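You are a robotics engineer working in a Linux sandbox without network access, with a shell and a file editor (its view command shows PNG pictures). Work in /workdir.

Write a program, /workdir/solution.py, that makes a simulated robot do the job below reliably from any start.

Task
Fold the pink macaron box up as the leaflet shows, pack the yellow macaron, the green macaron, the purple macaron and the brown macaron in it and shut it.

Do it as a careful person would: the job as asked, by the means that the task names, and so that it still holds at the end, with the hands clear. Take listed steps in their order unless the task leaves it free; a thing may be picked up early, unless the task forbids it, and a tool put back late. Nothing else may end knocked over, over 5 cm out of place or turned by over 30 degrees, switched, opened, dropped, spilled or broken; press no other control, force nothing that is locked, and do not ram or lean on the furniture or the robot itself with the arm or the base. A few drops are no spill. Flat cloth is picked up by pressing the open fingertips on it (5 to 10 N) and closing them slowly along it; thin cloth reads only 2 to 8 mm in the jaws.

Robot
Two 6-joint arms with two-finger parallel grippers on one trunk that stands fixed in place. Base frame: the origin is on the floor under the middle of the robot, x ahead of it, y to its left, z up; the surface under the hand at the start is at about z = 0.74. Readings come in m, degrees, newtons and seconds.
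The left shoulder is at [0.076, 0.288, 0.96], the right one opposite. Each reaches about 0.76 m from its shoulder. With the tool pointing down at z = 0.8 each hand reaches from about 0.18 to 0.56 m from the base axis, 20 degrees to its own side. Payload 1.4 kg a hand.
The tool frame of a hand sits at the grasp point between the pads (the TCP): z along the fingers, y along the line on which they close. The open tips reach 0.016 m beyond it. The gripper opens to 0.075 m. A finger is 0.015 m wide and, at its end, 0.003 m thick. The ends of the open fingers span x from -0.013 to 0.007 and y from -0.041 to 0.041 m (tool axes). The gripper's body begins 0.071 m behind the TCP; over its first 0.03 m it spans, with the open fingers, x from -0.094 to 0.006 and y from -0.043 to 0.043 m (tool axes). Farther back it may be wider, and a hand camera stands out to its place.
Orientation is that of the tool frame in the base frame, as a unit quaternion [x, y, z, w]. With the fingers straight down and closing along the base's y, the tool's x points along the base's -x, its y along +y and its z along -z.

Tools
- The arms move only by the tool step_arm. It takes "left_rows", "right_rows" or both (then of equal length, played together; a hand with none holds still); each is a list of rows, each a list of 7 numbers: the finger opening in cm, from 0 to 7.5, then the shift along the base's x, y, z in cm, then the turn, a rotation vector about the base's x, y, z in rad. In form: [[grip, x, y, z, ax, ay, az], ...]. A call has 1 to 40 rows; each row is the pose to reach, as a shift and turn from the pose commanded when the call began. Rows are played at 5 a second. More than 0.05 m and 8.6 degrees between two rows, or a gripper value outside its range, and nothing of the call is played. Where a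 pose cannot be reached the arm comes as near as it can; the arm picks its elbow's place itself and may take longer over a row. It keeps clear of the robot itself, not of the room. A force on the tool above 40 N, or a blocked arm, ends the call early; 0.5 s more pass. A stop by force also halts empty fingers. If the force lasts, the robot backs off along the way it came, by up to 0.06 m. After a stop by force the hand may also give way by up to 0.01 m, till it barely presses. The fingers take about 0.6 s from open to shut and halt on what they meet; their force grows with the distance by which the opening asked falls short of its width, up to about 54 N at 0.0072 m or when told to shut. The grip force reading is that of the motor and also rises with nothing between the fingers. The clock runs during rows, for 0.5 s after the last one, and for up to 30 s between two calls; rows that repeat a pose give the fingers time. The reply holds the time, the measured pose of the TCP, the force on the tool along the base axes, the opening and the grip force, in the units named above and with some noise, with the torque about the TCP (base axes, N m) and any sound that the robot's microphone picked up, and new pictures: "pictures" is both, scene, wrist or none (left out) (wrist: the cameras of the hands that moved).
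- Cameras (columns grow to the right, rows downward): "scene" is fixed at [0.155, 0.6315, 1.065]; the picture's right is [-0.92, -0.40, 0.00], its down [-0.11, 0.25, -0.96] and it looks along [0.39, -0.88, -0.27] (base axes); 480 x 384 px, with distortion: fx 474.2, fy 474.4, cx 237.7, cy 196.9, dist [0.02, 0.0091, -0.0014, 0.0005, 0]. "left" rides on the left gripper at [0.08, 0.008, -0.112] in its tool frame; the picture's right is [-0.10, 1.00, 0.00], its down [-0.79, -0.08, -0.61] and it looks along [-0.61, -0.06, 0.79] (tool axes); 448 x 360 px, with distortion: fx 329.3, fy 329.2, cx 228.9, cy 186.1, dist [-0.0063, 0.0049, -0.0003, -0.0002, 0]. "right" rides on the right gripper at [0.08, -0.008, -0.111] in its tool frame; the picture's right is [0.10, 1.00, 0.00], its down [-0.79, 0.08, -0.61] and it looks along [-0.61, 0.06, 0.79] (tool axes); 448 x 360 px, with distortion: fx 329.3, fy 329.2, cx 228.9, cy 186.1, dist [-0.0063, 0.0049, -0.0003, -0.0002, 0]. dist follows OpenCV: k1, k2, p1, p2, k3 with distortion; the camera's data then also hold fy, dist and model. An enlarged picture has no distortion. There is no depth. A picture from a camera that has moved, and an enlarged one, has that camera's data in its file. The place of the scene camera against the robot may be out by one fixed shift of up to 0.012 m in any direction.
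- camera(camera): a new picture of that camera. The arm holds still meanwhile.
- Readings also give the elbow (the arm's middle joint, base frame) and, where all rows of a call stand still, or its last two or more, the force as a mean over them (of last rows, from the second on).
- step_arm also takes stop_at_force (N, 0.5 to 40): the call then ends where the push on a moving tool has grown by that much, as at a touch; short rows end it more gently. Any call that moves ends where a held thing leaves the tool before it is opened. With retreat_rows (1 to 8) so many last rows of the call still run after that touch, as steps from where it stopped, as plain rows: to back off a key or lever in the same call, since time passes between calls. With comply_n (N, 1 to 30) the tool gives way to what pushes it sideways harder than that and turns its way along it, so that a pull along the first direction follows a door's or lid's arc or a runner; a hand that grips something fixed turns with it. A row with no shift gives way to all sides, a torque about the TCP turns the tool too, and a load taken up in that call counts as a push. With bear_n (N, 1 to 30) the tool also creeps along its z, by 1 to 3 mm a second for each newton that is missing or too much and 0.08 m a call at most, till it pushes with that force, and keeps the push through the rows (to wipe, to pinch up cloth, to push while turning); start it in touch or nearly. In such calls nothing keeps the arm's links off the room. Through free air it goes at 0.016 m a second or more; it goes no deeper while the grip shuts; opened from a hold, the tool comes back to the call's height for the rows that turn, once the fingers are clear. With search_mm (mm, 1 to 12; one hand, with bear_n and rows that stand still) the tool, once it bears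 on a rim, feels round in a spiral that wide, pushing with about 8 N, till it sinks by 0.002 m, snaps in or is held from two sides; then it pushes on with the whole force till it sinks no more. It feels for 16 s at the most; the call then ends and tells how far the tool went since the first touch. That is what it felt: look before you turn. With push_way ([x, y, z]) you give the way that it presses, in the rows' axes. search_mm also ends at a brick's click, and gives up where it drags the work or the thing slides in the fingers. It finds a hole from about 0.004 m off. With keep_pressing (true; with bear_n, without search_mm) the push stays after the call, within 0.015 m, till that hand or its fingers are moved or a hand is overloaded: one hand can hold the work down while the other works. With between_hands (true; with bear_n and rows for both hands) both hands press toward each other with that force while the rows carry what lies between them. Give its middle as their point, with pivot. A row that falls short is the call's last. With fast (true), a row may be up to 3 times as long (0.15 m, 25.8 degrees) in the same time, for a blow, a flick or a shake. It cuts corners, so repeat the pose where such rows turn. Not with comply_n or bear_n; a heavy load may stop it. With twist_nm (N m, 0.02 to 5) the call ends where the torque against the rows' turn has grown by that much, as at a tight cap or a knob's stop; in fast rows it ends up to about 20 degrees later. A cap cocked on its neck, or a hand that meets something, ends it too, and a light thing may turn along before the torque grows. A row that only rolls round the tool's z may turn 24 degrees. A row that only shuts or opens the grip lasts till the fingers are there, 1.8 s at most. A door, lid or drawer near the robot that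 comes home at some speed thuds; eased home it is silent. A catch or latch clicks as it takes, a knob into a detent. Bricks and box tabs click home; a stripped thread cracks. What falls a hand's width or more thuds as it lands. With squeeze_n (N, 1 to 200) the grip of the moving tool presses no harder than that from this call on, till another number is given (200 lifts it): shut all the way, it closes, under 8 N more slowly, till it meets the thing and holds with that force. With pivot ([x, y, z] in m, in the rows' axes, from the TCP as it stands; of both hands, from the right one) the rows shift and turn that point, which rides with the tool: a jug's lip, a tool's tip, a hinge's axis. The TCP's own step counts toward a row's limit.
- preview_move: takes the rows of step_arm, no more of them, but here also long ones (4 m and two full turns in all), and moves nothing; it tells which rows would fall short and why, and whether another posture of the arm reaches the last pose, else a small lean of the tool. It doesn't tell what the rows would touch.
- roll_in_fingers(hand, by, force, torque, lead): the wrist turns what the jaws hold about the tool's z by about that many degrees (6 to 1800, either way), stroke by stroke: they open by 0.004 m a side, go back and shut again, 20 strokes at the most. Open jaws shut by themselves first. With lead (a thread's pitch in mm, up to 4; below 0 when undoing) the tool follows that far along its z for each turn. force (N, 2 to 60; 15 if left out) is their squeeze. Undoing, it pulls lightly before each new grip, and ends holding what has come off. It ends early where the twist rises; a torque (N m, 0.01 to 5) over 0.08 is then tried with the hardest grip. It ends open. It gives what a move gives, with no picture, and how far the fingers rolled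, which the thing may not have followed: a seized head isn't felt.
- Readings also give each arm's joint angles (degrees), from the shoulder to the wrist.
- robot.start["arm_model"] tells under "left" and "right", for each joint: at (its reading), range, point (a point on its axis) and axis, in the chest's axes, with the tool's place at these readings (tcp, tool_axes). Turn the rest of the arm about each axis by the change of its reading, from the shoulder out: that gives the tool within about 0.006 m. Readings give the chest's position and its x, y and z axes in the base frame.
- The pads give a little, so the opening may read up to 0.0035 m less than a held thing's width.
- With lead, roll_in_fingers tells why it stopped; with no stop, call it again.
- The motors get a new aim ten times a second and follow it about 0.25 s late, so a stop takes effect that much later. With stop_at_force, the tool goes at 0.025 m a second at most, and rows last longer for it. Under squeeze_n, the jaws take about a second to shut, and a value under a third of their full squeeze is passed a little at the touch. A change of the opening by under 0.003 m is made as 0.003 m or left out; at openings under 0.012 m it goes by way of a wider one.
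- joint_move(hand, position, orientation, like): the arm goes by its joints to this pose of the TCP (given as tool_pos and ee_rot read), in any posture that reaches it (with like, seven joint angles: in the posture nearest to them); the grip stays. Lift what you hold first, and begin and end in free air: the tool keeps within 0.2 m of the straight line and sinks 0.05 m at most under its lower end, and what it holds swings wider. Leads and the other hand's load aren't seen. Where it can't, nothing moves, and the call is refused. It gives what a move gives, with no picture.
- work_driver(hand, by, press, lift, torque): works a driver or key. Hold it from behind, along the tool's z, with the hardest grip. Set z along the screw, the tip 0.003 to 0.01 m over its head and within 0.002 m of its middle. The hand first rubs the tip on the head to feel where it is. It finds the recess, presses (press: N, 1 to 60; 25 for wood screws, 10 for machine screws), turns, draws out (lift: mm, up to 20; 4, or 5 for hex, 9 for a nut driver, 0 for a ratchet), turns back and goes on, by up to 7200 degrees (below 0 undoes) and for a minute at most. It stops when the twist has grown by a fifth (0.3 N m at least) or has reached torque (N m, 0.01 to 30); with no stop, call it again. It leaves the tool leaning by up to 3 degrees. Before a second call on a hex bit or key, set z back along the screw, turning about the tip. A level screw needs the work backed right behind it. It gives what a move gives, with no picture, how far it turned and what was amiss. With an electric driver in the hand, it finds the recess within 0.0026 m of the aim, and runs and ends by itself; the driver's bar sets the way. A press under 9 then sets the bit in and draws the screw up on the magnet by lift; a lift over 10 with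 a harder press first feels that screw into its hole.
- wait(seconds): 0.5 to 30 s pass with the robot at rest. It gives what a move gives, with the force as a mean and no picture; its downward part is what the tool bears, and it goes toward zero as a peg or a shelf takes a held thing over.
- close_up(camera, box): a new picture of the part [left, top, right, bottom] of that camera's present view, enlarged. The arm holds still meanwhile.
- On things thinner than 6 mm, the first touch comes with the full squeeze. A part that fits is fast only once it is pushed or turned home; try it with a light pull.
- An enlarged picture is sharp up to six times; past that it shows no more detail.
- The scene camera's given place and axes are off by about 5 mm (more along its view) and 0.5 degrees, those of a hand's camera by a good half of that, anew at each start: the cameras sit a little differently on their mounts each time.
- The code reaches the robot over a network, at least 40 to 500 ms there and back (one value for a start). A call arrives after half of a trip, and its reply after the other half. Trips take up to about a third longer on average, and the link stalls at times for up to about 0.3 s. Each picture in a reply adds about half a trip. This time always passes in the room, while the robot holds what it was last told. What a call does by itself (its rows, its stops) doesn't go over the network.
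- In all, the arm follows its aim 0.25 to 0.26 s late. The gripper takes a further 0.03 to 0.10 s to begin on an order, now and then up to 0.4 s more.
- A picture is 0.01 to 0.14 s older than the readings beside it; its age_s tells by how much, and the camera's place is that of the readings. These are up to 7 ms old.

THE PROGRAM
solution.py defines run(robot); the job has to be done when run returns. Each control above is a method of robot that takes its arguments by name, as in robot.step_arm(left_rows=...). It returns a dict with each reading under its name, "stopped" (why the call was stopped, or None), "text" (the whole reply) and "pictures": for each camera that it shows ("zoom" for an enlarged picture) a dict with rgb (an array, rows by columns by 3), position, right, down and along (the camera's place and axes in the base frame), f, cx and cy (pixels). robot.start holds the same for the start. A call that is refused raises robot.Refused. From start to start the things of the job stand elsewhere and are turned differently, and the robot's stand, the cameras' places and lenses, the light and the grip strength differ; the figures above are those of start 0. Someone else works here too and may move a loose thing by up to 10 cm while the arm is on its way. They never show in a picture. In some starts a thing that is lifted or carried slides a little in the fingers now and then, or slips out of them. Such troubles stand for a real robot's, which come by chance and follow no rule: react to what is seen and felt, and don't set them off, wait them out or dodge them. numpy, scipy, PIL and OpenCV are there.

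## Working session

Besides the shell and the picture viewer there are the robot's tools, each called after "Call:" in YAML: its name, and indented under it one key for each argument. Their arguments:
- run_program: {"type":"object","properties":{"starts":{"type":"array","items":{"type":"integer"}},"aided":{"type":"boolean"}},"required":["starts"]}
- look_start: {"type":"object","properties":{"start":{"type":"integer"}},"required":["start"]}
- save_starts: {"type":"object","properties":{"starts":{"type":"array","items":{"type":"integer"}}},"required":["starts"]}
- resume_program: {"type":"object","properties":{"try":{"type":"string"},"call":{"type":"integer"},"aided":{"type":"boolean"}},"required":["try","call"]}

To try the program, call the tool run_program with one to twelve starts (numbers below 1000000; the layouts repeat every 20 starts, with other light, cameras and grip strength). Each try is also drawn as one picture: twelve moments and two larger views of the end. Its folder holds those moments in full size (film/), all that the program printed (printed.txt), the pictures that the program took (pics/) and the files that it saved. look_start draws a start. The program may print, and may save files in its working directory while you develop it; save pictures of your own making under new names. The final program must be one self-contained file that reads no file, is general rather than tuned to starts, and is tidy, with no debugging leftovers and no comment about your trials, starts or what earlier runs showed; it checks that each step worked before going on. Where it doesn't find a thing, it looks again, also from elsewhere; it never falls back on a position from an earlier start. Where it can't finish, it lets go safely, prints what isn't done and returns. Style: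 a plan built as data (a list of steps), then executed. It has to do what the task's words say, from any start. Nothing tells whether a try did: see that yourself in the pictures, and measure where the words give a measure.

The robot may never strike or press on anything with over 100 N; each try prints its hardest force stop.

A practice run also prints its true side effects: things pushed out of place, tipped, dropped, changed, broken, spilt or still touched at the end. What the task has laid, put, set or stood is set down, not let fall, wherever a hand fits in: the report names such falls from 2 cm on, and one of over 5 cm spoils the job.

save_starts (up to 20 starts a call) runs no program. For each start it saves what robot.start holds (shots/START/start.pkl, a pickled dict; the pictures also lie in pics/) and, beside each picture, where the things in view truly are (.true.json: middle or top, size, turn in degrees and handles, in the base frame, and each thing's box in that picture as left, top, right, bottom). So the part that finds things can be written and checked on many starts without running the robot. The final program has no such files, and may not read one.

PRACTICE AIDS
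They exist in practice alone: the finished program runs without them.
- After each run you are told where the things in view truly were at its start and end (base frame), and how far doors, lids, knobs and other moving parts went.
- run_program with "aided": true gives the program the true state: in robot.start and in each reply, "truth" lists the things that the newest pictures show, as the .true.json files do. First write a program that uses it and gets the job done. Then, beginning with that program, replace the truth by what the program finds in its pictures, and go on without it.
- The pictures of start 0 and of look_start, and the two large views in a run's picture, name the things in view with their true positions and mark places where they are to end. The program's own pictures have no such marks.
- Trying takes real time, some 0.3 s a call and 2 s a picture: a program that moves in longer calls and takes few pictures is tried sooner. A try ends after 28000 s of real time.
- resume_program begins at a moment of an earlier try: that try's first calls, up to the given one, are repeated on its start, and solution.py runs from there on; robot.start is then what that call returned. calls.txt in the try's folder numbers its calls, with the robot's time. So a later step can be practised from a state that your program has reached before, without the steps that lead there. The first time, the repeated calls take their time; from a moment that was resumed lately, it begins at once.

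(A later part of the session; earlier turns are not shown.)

View /tmp/g.png

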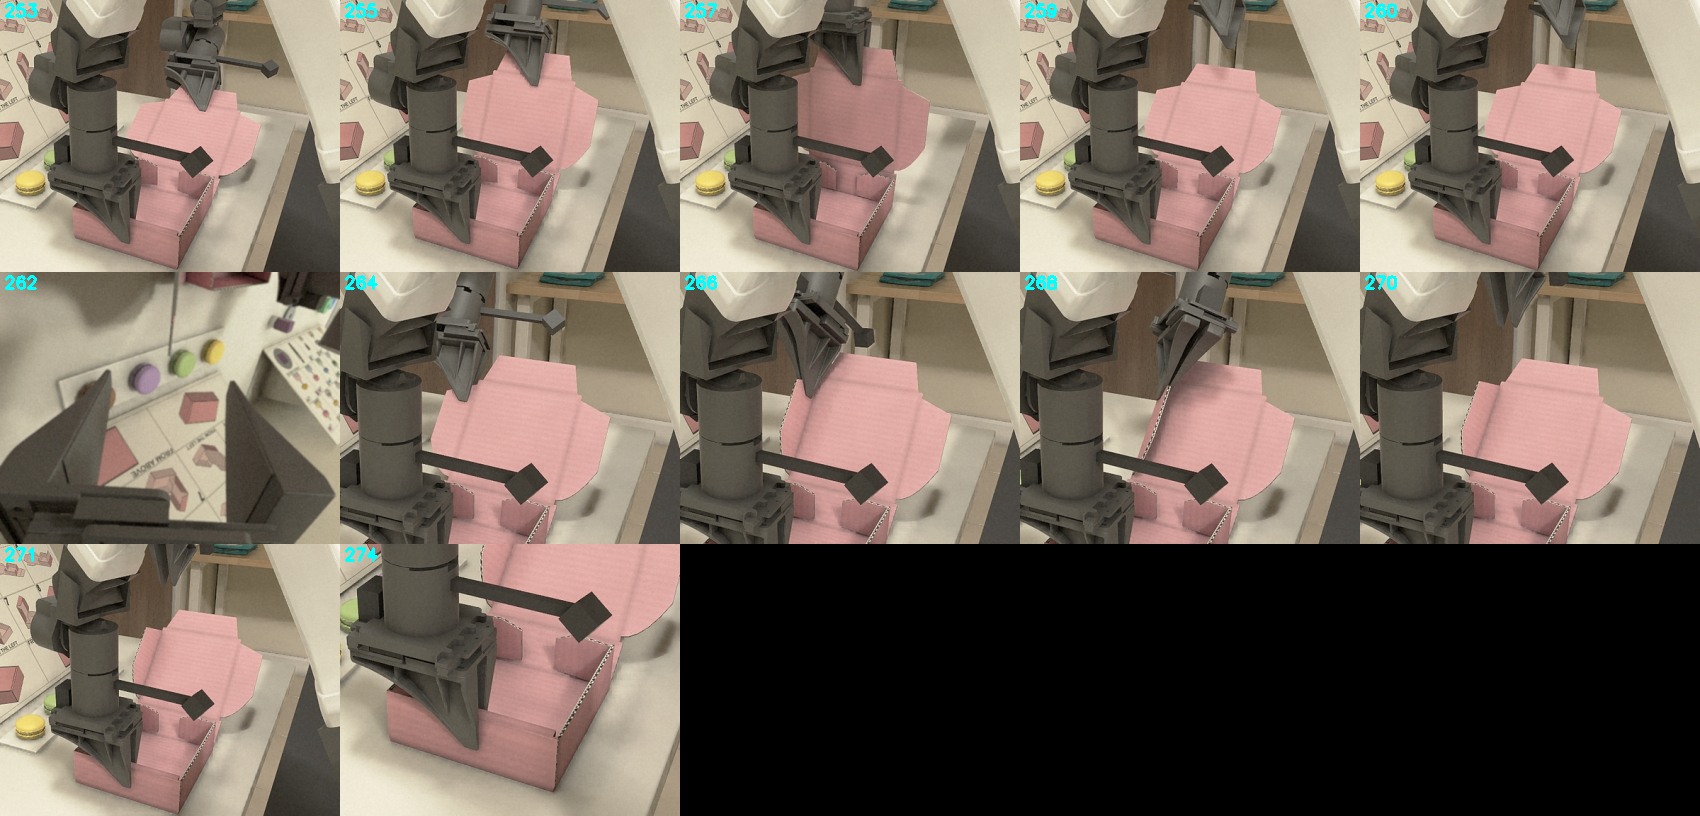

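```bash
cd /workdir; ls; ls dev; cat dev/mk; wc -l dev/*.py
```

```text
dev
pics
runs
shots
solution.py
start0
cal2.py
clr.py
clr2.py
clr3.py
dry.py
e1.py
e10.py
e11.py
e12.py
e13.py
e14.py
e15.py
e2.py
e3.py
e4.py
e5.py
e6.py
e7.py
e8.py
e9.py
idf.py
idk.py
kin0.py
lib0.py
lib1.py
lib2.py
mg.py
mk
ops.py
pan.py
pr
sheet.py
vis0.py
#!/bin/bash
# RES="023 49" ./mk files...
cd /workdir/dev
python3 - $RES > /tmp/state.py <<'P'
import sys,pickle,glob
print('STATE=',repr(pickle.dumps(pickle.load(open(glob.glob(f'/workdir/runs/{sys.argv[1]}*')[0]+'/states.pkl','rb'))[int(sys.argv[2])])) if len(sys.argv)>1 else None)
P
cat /tmp/state.py cal2.py lib2.py "$@" > ../solution.py; OMP_NUM_THREADS=1 python3 dry.py 2>&1 | tail -${N:-12}
    8 dev/cal2.py
   22 dev/clr.py
   42 dev/clr2.py
   17 dev/clr3.py
   62 dev/dry.py
   21 dev/e1.py
   33 dev/e10.py
   11 dev/e11.py
    2 dev/e12.py
    2 dev/e13.py
   20 dev/e14.py
   26 dev/e15.py
   28 dev/e2.py
   18 dev/e3.py
   28 dev/e4.py
   21 dev/e5.py
    9 dev/e6.py
   13 dev/e7.py
   24 dev/e8.py
   23 dev/e9.py
   12 dev/idf.py
   23 dev/idk.py
   27 dev/kin0.py
   69 dev/lib0.py
  139 dev/lib1.py
  185 dev/lib2.py
   18 dev/mg.py
   97 dev/ops.py
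   12 dev/pan.py
   10 dev/sheet.py
   57 dev/vis0.py
 1079 total
```

```bash
cd /workdir/dev; cat lib2.py; cat cal2.py
```

```text
import numpy as np, cv2, pickle, re
from scipy.spatial.transform import Rotation as Rot
np.set_printoptions(precision=1,suppress=True,linewidth=170)
DOWN=np.diag([-1.,1.,-1.]); J=[0,1,3,4,5,6]
def rv(v):
    t=np.sqrt(v[0]**2+v[1]**2+v[2]**2)
    if t<1e-12: return np.eye(3)
    K=np.array([[0,-v[2],v[1]],[v[2],0,-v[0]],[-v[1],v[0],0]])/t; return np.eye(3)+np.sin(t)*K+(1-np.cos(t))*K@K
def Rx(d): return rv([np.radians(d),0,0])
def Ry(d): return rv([0,np.radians(d),0])
def Rz(d): return rv([0,0,np.radians(d)])
def logR(R): return cv2.Rodrigues(R)[0].ravel() if np.trace(R)<2.9999 else np.array([R[2,1]-R[1,2],R[0,2]-R[2,0],R[1,0]-R[0,1]])/2
def ori(yaw,lu=0,lv=0):
    "hand's top leans to +u by lu, to +v by lv"
    return rv(np.radians([-lv,lu,0]))@Rz(yaw)@DOWN
def cross(a,b): return np.stack([a[...,1]*b[...,2]-a[...,2]*b[...,1],a[...,2]*b[...,0]-a[...,0]*b[...,2],a[...,0]*b[...,1]-a[...,1]*b[...,0]],-1)
class Chain:
    def __init__(s,m,chest=(0,0,0.96)):
        s.at=np.radians(np.array(m['at'])[J]); s.pt=(np.array(m['point'])[J]+chest)*1000; s.ax=np.array(m['axis'])[J]; s.ax/=np.linalg.norm(s.ax,axis=1)[:,None]
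        s.tcp=(np.array(m['tcp'])+chest)*1000; u,_,v=np.linalg.svd(np.array(m['tool_axes']).T); s.R=u@v
        s.lim=np.radians(np.array(m['range'])[J])
    def fk(s,q):
        R=np.eye(3);t=np.zeros(3);P=[];A=[]
        for p,a,d in zip(s.pt,s.ax,q-s.at):
            P.append(R@p+t);A.append(R@a); E=rv(a*d); t=t+R@(p-E@p); R=R@E
        return R@s.tcp+t,R@s.R,np.array(P),np.array(A)
    def ik(s,p,R,q):
        q=np.array(q,float)
        for _ in range(40):
            t,Q,P,A=s.fk(q); e=np.r_[p-t,logR(R@Q.T)*150]
            if abs(e).max()<1e-2: break
            Jm=np.vstack([cross(A,t-P).T,A.T*150]); d=np.linalg.solve(Jm.T@Jm+np.eye(6),Jm.T@e); q+=d*min(1,0.4/abs(d).max())
        return q
    def grav(s,q):
        t,R,P,A=s.fk(q)
        C=np.array([P[0],(P[1]+P[2])/2,(P[2]+P[3])/2,(P[3]+P[4])/2,P[5],P[5]+R[:,2]*30]); m=np.array([0,1.47,.98,.47,.4,.65])
        M=np.cumsum(m[::-1])[::-1]; S=np.cumsum((m[:,None]*C)[::-1],0)[::-1]-M[:,None]*P
        return (cross(S,np.array([0,0,-9.81e-3]))*A).sum(1)
G0=np.array([0,8,4.7,0,0,0])

SERVO=1/np.array([350,350,300,25,22,12.]); PLAY=np.radians([.08,.28,.16,.46,.43,.55])
class Arm:
    def __init__(s,name,start,cal):
        s.h=name; s.ch=Chain(cal['model'][name]); s.__dict__.update(cal[name]); s.read(start)
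        s.g=start[name+'_grip_width']*1000; s.tip=np.array([0,0,16.]); s.reset(s.q); s.frame=(np.zeros(3),np.eye(3))
    def reset(s,q): s.qd=s.qc=q; s.sgn=np.zeros(6); s.f=np.zeros(3)
    def read(s,r):
        s.p=np.array(r[s.h+'_tool_pos'])*1000; s.R=Rot.from_quat(r[s.h+'_ee_rot']).as_matrix(); s.F=np.array(r.get(s.h+'_mean force',r[s.h+'_force'])); s.M=np.array(r[s.h+'_moment'])
        s.q=s.ch.ik(s.p,s.R,np.radians(np.array(r[s.h+'_joint angles'])[J])); s.w=r[s.h+'_grip_width']*1000
    def dq(s,q): return s.off+s.sag*(s.ch.grav(q)-G0)
    def base(s): return s.Bt+s.BR@s.frame[0],s.BR@s.frame[1]
    def true(s,q,tip=None):
        Bt,BR=s.base(); t,R,_,_=s.ch.fk(q+s.dq(q)); R=BR.T@R
        return BR.T@(t-Bt)+R@(s.tip if tip is None else tip),R
    def solve(s,p,R,q):
        Bt,BR=s.base(); qt=s.ch.ik(Bt+BR@(p-R@s.tip),BR@R,q+s.off)
        return qt-s.dq(qt-s.off)
    def give(s,q,f):
        t,R,P,A=s.ch.fk(q); return (SERVO+abs(s.sag))*(cross(A,t+R@s.tip-P)@(s.base()[1]@f))/1000
    def load(s):
        t,R,P,A=s.ch.fk(s.q); return -(cross(A[1],t-P[1])@s.F/1000+A[1]@s.M)
    def felt(s):
        "force the tip exerts, and where the tip then is"
        t,R,P,A=s.ch.fk(s.q); tau=-(cross(A,t-P)@s.F/1000+A@s.M); Jt=cross(A,t+R@s.tip-P)@s.base()[1]/1000
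        w=1/np.array([.4,.6,.6,.15,.13,.1]); f=np.linalg.lstsq(Jt*w[:,None],(tau-FRIC*s.sgn)*w,rcond=None)[0]
        return f,s.true(s.q-abs(s.sag)*(Jt@f))[0],tau
FRIC=np.array([.49,0,.84,.2,.165,.115])
class Short(Exception): pass
class Bot:
    def __init__(s,robot,cal):
        s.robot=robot; s.r=robot.start; s.log=[]; s.n=0; s.truth={}; s.note(s.r); s.scene=cal['scene']; s.cal=cal
        s.L=Arm('left',s.r,cal); s.R=Arm('right',s.r,cal); s.arms={'L':s.L,'R':s.R}; s.frame=(np.zeros(3),np.eye(3)); s.states={}; s.mem={}
        if STATE:
            st=pickle.loads(STATE); s.n=st['n']; s.frame=s.L.frame=s.R.frame=st['frame']; s.truth=dict(st['truth'],**s.truth); s.mem=st['mem']
            for h in 'LR': s.arms[h].__dict__.update(st[h])
    def stash(s):
        import copy
        s.states[s.n]=copy.deepcopy(dict(n=s.n,frame=s.frame,truth=s.truth,mem=s.mem,**{h:{k:getattr(a,k) for k in('qd','qc','sgn','f','g','tip')} for h,a in s.arms.items()}))
    def note(s,r):
        s.fresh={}
        for t in r.get('truth') or []: k=t['name'].replace('pink macaron box','').strip() or 'box'; s.truth[k]=s.fresh[k]=t
    def call(s,name,**kw):
        s.stash(); r=getattr(s.robot,name)(**kw); s.n+=1
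        if 'left_tool_pos' in r:
            s.r=r; s.L.read(r); s.R.read(r)
        s.note(r)
        ex=[l for l in r['text'].split('\n') if l and not l.startswith(('t:','left_','right_','chest','left joints','right joints','stops so far'))]
        if ex and name not in('camera','close_up'): print('   !',s.n,' | '.join(ex)[:260])
        return r
    def plan(s,a,pts,step,ang):
        lim=None;out=[];q=a.qd;(p,R),g,f,sg=a.true(q),a.g,a.f,a.sgn
        for w in pts:
            w=list(w)+[None]*3
            P=p if w[0] is None else np.array(w[0],float); Q=R if w[1] is None else w[1]; G=g if w[2] is None else w[2]; F=np.zeros(3) if w[3] is None else np.array(w[3],float); d=logR(Q@R.T)
            n=max(1,int(np.ceil(max(np.linalg.norm(P-p)/step,np.degrees(np.linalg.norm(d))/ang,np.linalg.norm(F-f)/4)-1e-2)))
            for i in range(1,n+1):
                k=i/n; qn=a.solve(p+(P-p)*k,rv(d*k)@R,q); sg=np.clip(sg+(qn-q)/np.radians(.04),-1,1); q=qn; fk=f+(F-f)*k
                out.append(dict(qd=q,sgn=sg,f=fk,g=g+(G-g)*k,qc=q+PLAY*sg+a.give(q,fk)))
                if (q<a.ch.lim[:,0]).any() or (q>a.ch.lim[:,1]).any(): lim=q
            p,R,g,f=P,Q,G,F
        if lim is not None: print('LIMIT',a.h,np.degrees(lim))
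        return out
    def go(s,step=25,ang=7,hold=1,**kw):
        paths={s.arms[h]:s.plan(s.arms[h],kw.pop(h),step,ang) for h in 'LR' if h in kw}
        n=max(len(v) for v in paths.values())+hold
        for v in paths.values(): v+=[v[-1]]*(n-len(v))
        fine={a:[] for a in paths}
        for i in range(n):
            m=1
            for a,v in paths.items():
                (p,R),(P,Q)=a.ch.fk(v[i-1]['qc'] if i else a.qc)[:2],a.ch.fk(v[i]['qc'])[:2]; m=max(m,int(np.ceil(max(np.linalg.norm(P-p)/46,np.degrees(np.linalg.norm(logR(Q@R.T)))/8.2))))
            for a,v in paths.items():
                q=v[i-1]['qc'] if i else a.qc; fine[a]+=[dict(v[i],qc=q+(v[i]['qc']-q)*k/m) for k in range(1,m+1)]
        paths=fine; n=len(fine[a]); i=0; tries=0
        while i<n:
            args={}
            for a,v in paths.items():
                cp,cR=a.ch.fk(a.qc)[:2]; T=[a.ch.fk(x['qc'])[:2] for x in v[i:i+40]]
                args[a.h+'_rows']=[[float(np.clip(x['g'],0,75))/10,*((p-cp)/10).tolist(),*logR(R@cR.T).tolist()] for (p,R),x in zip(T,v[i:i+40])]
            r=s.call('step_arm',**args,**kw)
            if r['stopped'] and 'left the tool' in r['text'] and tries<3:
                tries+=1; i+=int(re.search(r'stopped in row (\d+)',r['text']).group(1))-1
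                for a in s.arms.values():
                    if a not in paths: a.reset(a.q); continue
                    a.qc=a.q; x=paths[a][i]; paths[a]=[dict(x,qc=a.q+(x['qc']-a.q)*k) for k in(.25,.5,.75)]+paths[a][i:]
                n+=3-i; i=0
                continue
            for a,v in paths.items():
                a.__dict__.update(v[i:i+40][-1])
                if 'short' in r['text']: a.reset(a.q)
            if r['stopped']: s.L.reset(s.L.q); s.R.reset(s.R.q); raise Short
            if 'short' in r['text']: raise Short
            i+=40
        return r
    def jump(s,h,p,R):
        a=s.arms[h]; q=a.solve(np.array(p,float),R,a.q); t,Q=a.ch.fk(q)[:2]
        s.call('joint_move',hand=a.h,position=(t/1000).tolist(),orientation=Rot.from_matrix(Q).as_quat().tolist(),like=np.insert(np.degrees(q),2,0).tolist())
        a.reset(q)
    def at(s,h): a=s.arms[h]; return a.true(a.q)[0]
    def cmd(s,h): a=s.arms[h]; return a.true(a.qd)[0]
    def say(s,h,tag=''):
        for k in h:
            a=s.arms[k]; f,p,_=a.felt(); print(s.n,tag,k,'at',p,'off',p-s.cmd(k),'f',f,'ff',a.f,'w %.0f'%a.w)
    def keep(s,cam,pic,tag):
        s.log.append(dict(tag=tag,n=s.n,cam=cam,pic=pic,q={a.h:a.q for a in s.arms.values()},read={k:v for k,v in s.r.items() if k not in('pictures','text')},truth=dict(s.truth))); return pic
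    def snap(s,cam,tag=''): return s.keep(cam,s.call('camera',camera=cam)['pictures'][cam],tag)
    def see(s,P=(0,0,30),size=300,tag=''):
        c=s.scene; d=(s.cal['Bt']+s.cal['BR']@(s.frame[0]+s.frame[1]@np.array(P,float)))/1000-c['position']; z=d@c['along']; u=c['cx']+c['f']*(d@c['right'])/z; v=c['cy']+c['f']*(d@c['down'])/z
        W,H=480,384; w=min(W,size/1000*c['f']/z); hh=w*H/W
        u=np.clip(u,w/2,W-w/2); v=np.clip(v,hh/2,H-hh/2)
        s.keep('zoom',s.call('close_up',camera='scene',box=[int(x) for x in(u-w/2,v-hh/2,u+w/2,v+hh/2)])['pictures']['zoom'],tag)
        s.angles(tag)
    def pose(s):
        M={'box':(0,0),'back wall':(0,-76.5),'front wall':(0,76.5),'left side':(71.5,0),'right side':(-71.5,0)}
        k=[n for n in M if n in s.fresh]
        if len(k)<3: return None
        X=np.array([M[n] for n in k],float); Y=np.array([(s.cal['BR'].T@(np.array(s.fresh[n].get('pivot',s.fresh[n]['centre']))*1000-s.cal['Bt']))[:2] for n in k])
        x,y=X-X.mean(0),Y-Y.mean(0); R=Rz(np.degrees(np.arctan2((x[:,0]*y[:,1]-x[:,1]*y[:,0]).sum(),(x*y).sum())))
        return np.r_[Y.mean(0)-R[:2,:2]@X.mean(0),0],R
    def locate(s):
        s.call('camera',camera='scene'); s.frame=s.L.frame=s.R.frame=s.pose() or s.frame
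    def angles(s,tag=''):
        p=s.pose(); o='' if p is None else 'box %.0f %.0f %.1f'%(*(s.frame[1].T@(p[0]-s.frame[0]))[:2],np.degrees(logR(p[1]@s.frame[1].T)[2]))
        print('  ',s.n,tag,o,'tilt',s.truth['box']['tilt'],' '.join(''.join(w[0] for w in k.split())+('=' if k in s.fresh else '~')+'%.0f'%t['now'] for k,t in s.truth.items() if 'now' in t and abs(t['now'])>0.6))
    def save(s): s.stash(); pickle.dump(s.log,open('log.pkl','wb')); pickle.dump(s.states,open('states.pkl','wb'))
def run(robot):
    b=Bot(robot,CAL)
    try: main(b)
    except (Short,robot.Refused) as e: print(e); print('SHORT'); b.say('LR'); b.see()
    finally: b.save()
def touch(b,h,start,step=1.2):
    p=np.array(start,float); a=b.arms[h]; b.go(**{h:[(p+[0,0,2],)]},step=6); b.go(**{h:[(p,)]},step=1); zs=[b.at(h)[2]]; T=[a.load()]
    for i in range(10):
        p=p-[0,0,step]; b.go(**{h:[(p,)]},step=1,hold=2); zs.append(b.at(h)[2]); T.append(a.load())
        if T[-1]>1.5: break
    print('touch',h,np.array(zs),np.array(T),'cmd',p[2].round(1)); return zs[-1]
def hold(b,h,uv,R,z=3,f=14):
    b.arms[h].tip=np.array([0,0,16.]); b.go(**{h:[((*uv,z+25),R,0)]}); z0=touch(b,h,(*uv,z+6))
    b.go(**{h:[((*uv,z0),R,0,(0,0,-f))]}); b.say(h,'hold')
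def letgo(b,h,up=30):
    p=b.cmd(h); b.go(**{h:[(p,),(p+[0,0,3],),(p+[0,0,up],)]},step=12)
def tipshot(b,a,tag,w=70):
    c=np.array([80,8 if a.h=='left' else -8,-112.]); s=1 if a.h=='left' else -1
    Rc=np.array([[-.1*s,1,0],[-.79,-.08*s,-.61],[-.61,-.06*s,.79]]); d=Rc@(a.tip-c); u,v=np.clip(229+329*d[0]/d[2],w/2,448-w/2),np.clip(186+329*d[1]/d[2],w*.4,360-w*.4)
    b.keep('zoom',b.call('close_up',camera=a.h,box=[int(x) for x in(u-w/2,v-w*.4,u+w/2,v+w*.4)])['pictures']['zoom'],tag)
from numpy import array
CAL={'model': {'left': {'at': [40.97, 10.77, 0.0, 86.16, 82.57, 90.38, 40.3], 'range': [[-148.0, 173.0], [-88.0, 118.0], [0.0, 0.0], [2.0, 175.0], [-88.0, 88.0], [2.0, 178.0], [-118.0, 118.0]], 'point': [[0.06, 0.3, -0.0409], [0.0751, 0.2869, 0.0], [0.0751, 0.2869, 0.0], [0.1123, 0.2545, 0.2593], [0.3014, 0.0903, 0.2893], [0.3318, 0.064, 0.2157], [0.3023, 0.0899, 0.18]], 'axis': [[0.0, 0.0, -1.0], [0.6557, 0.755, 0.0], [0.0, 0.0, 0.0], [0.6557, 0.755, 0.0], [0.6557, 0.755, 0.0], [0.755, -0.6557, 0.0086], [-0.0109, 0.0006, 0.9999]], 'slides': [False, False, False, False, False, False, False], 'tcp': [0.2598, 0.0903, 0.0486], 'tool_axes': [[-0.9999, 0.0116, -0.0109], [0.0116, 0.9999, -0.0005], [0.0109, -0.0006, -0.9999]]}, 'right': {'at': [30.39, 14.85, 0.0, 94.17, 71.33, 89.7, 29.82], 'range': [[-148.0, 173.0], [-88.0, 118.0], [0.0, 0.0], [2.0, 175.0], [-88.0, 88.0], [2.0, 178.0], [-118.0, 118.0]], 'point': [[0.06, -0.3, -0.0409], [0.0772, -0.2899, 0.0], [0.0772, -0.2899, 0.0], [0.1356, -0.2556, 0.2552], [0.3523, -0.1286, 0.2321], [0.386, -0.1088, 0.1578], [0.3516, -0.1288, 0.1228]], 'axis': [[0.0, 0.0, 1.0], [-0.5059, 0.8626, 0.0], [0.0, 0.0, 0.0], [-0.5059, 0.8626, 0.0], [-0.5059, 0.8626, 0.0], [-0.8626, -0.5059, 0.006], [-0.0078, 0.0015, -1.0]], 'slides': [False, False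, False, False, False, False, False], 'tcp': [0.3066, -0.129, -0.0079], 'tool_axes': [[-0.9999, -0.01, 0.0078], [-0.01, 1.0, 0.0016], [-0.0078, 0.0015, -1.0]]}}, 'Bt': array([332.,  -8., 740.]), 'BR': array([[ 0.992966, -0.118404,  0.      ],
       [ 0.118404,  0.992966,  0.      ],
       [ 0.      ,  0.      ,  1.      ]]), 'scene': {'position': array([0.1275, 0.6295, 1.1574]), 'right': array([-0.897 , -0.4421,  0.    ]), 'down': array([-0.1809,  0.3671, -0.9124]), 'along': array([ 0.4033, -0.8184, -0.4092]), 'f': 471.5, 'cx': 237.7, 'cy': 196.9, 'fy': 471.7, 'dist': array([ 0.02  ,  0.0091, -0.0014,  0.0005,  0.    ]), 'model': 'radial', 'age_s': 0.05}, 'left': {'off': array([ 0.00192 ,  0.013963,  0.000873, -0.001047,  0.02234 , -0.032638]), 'sag': array([0.      , 0.000349, 0.      , 0.010996, 0.027053, 0.      ]), 'Bt': array([328.883947,  -1.971374, 732.938903]), 'BR': array([[ 0.992876, -0.118389,  0.013439],
       [ 0.118409,  0.992965, -0.000698],
       [-0.013261,  0.002284,  0.999909]])}, 'right': {'off': array([-0.011345, -0.01309 ,  0.020769, -0.118508, -0.035954,  0.07278 ]), 'sag': array([ 0.      ,  0.001571, -0.000698,  0.008378,  0.020595,  0.      ]), 'Bt': array([351.519174,  -1.100681, 738.913033]), 'BR': array([[ 0.99268 , -0.118817,  0.021642],
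       [ 0.118999,  0.992867, -0.007324],
       [-0.020618,  0.009846,  0.999739]])}}
```

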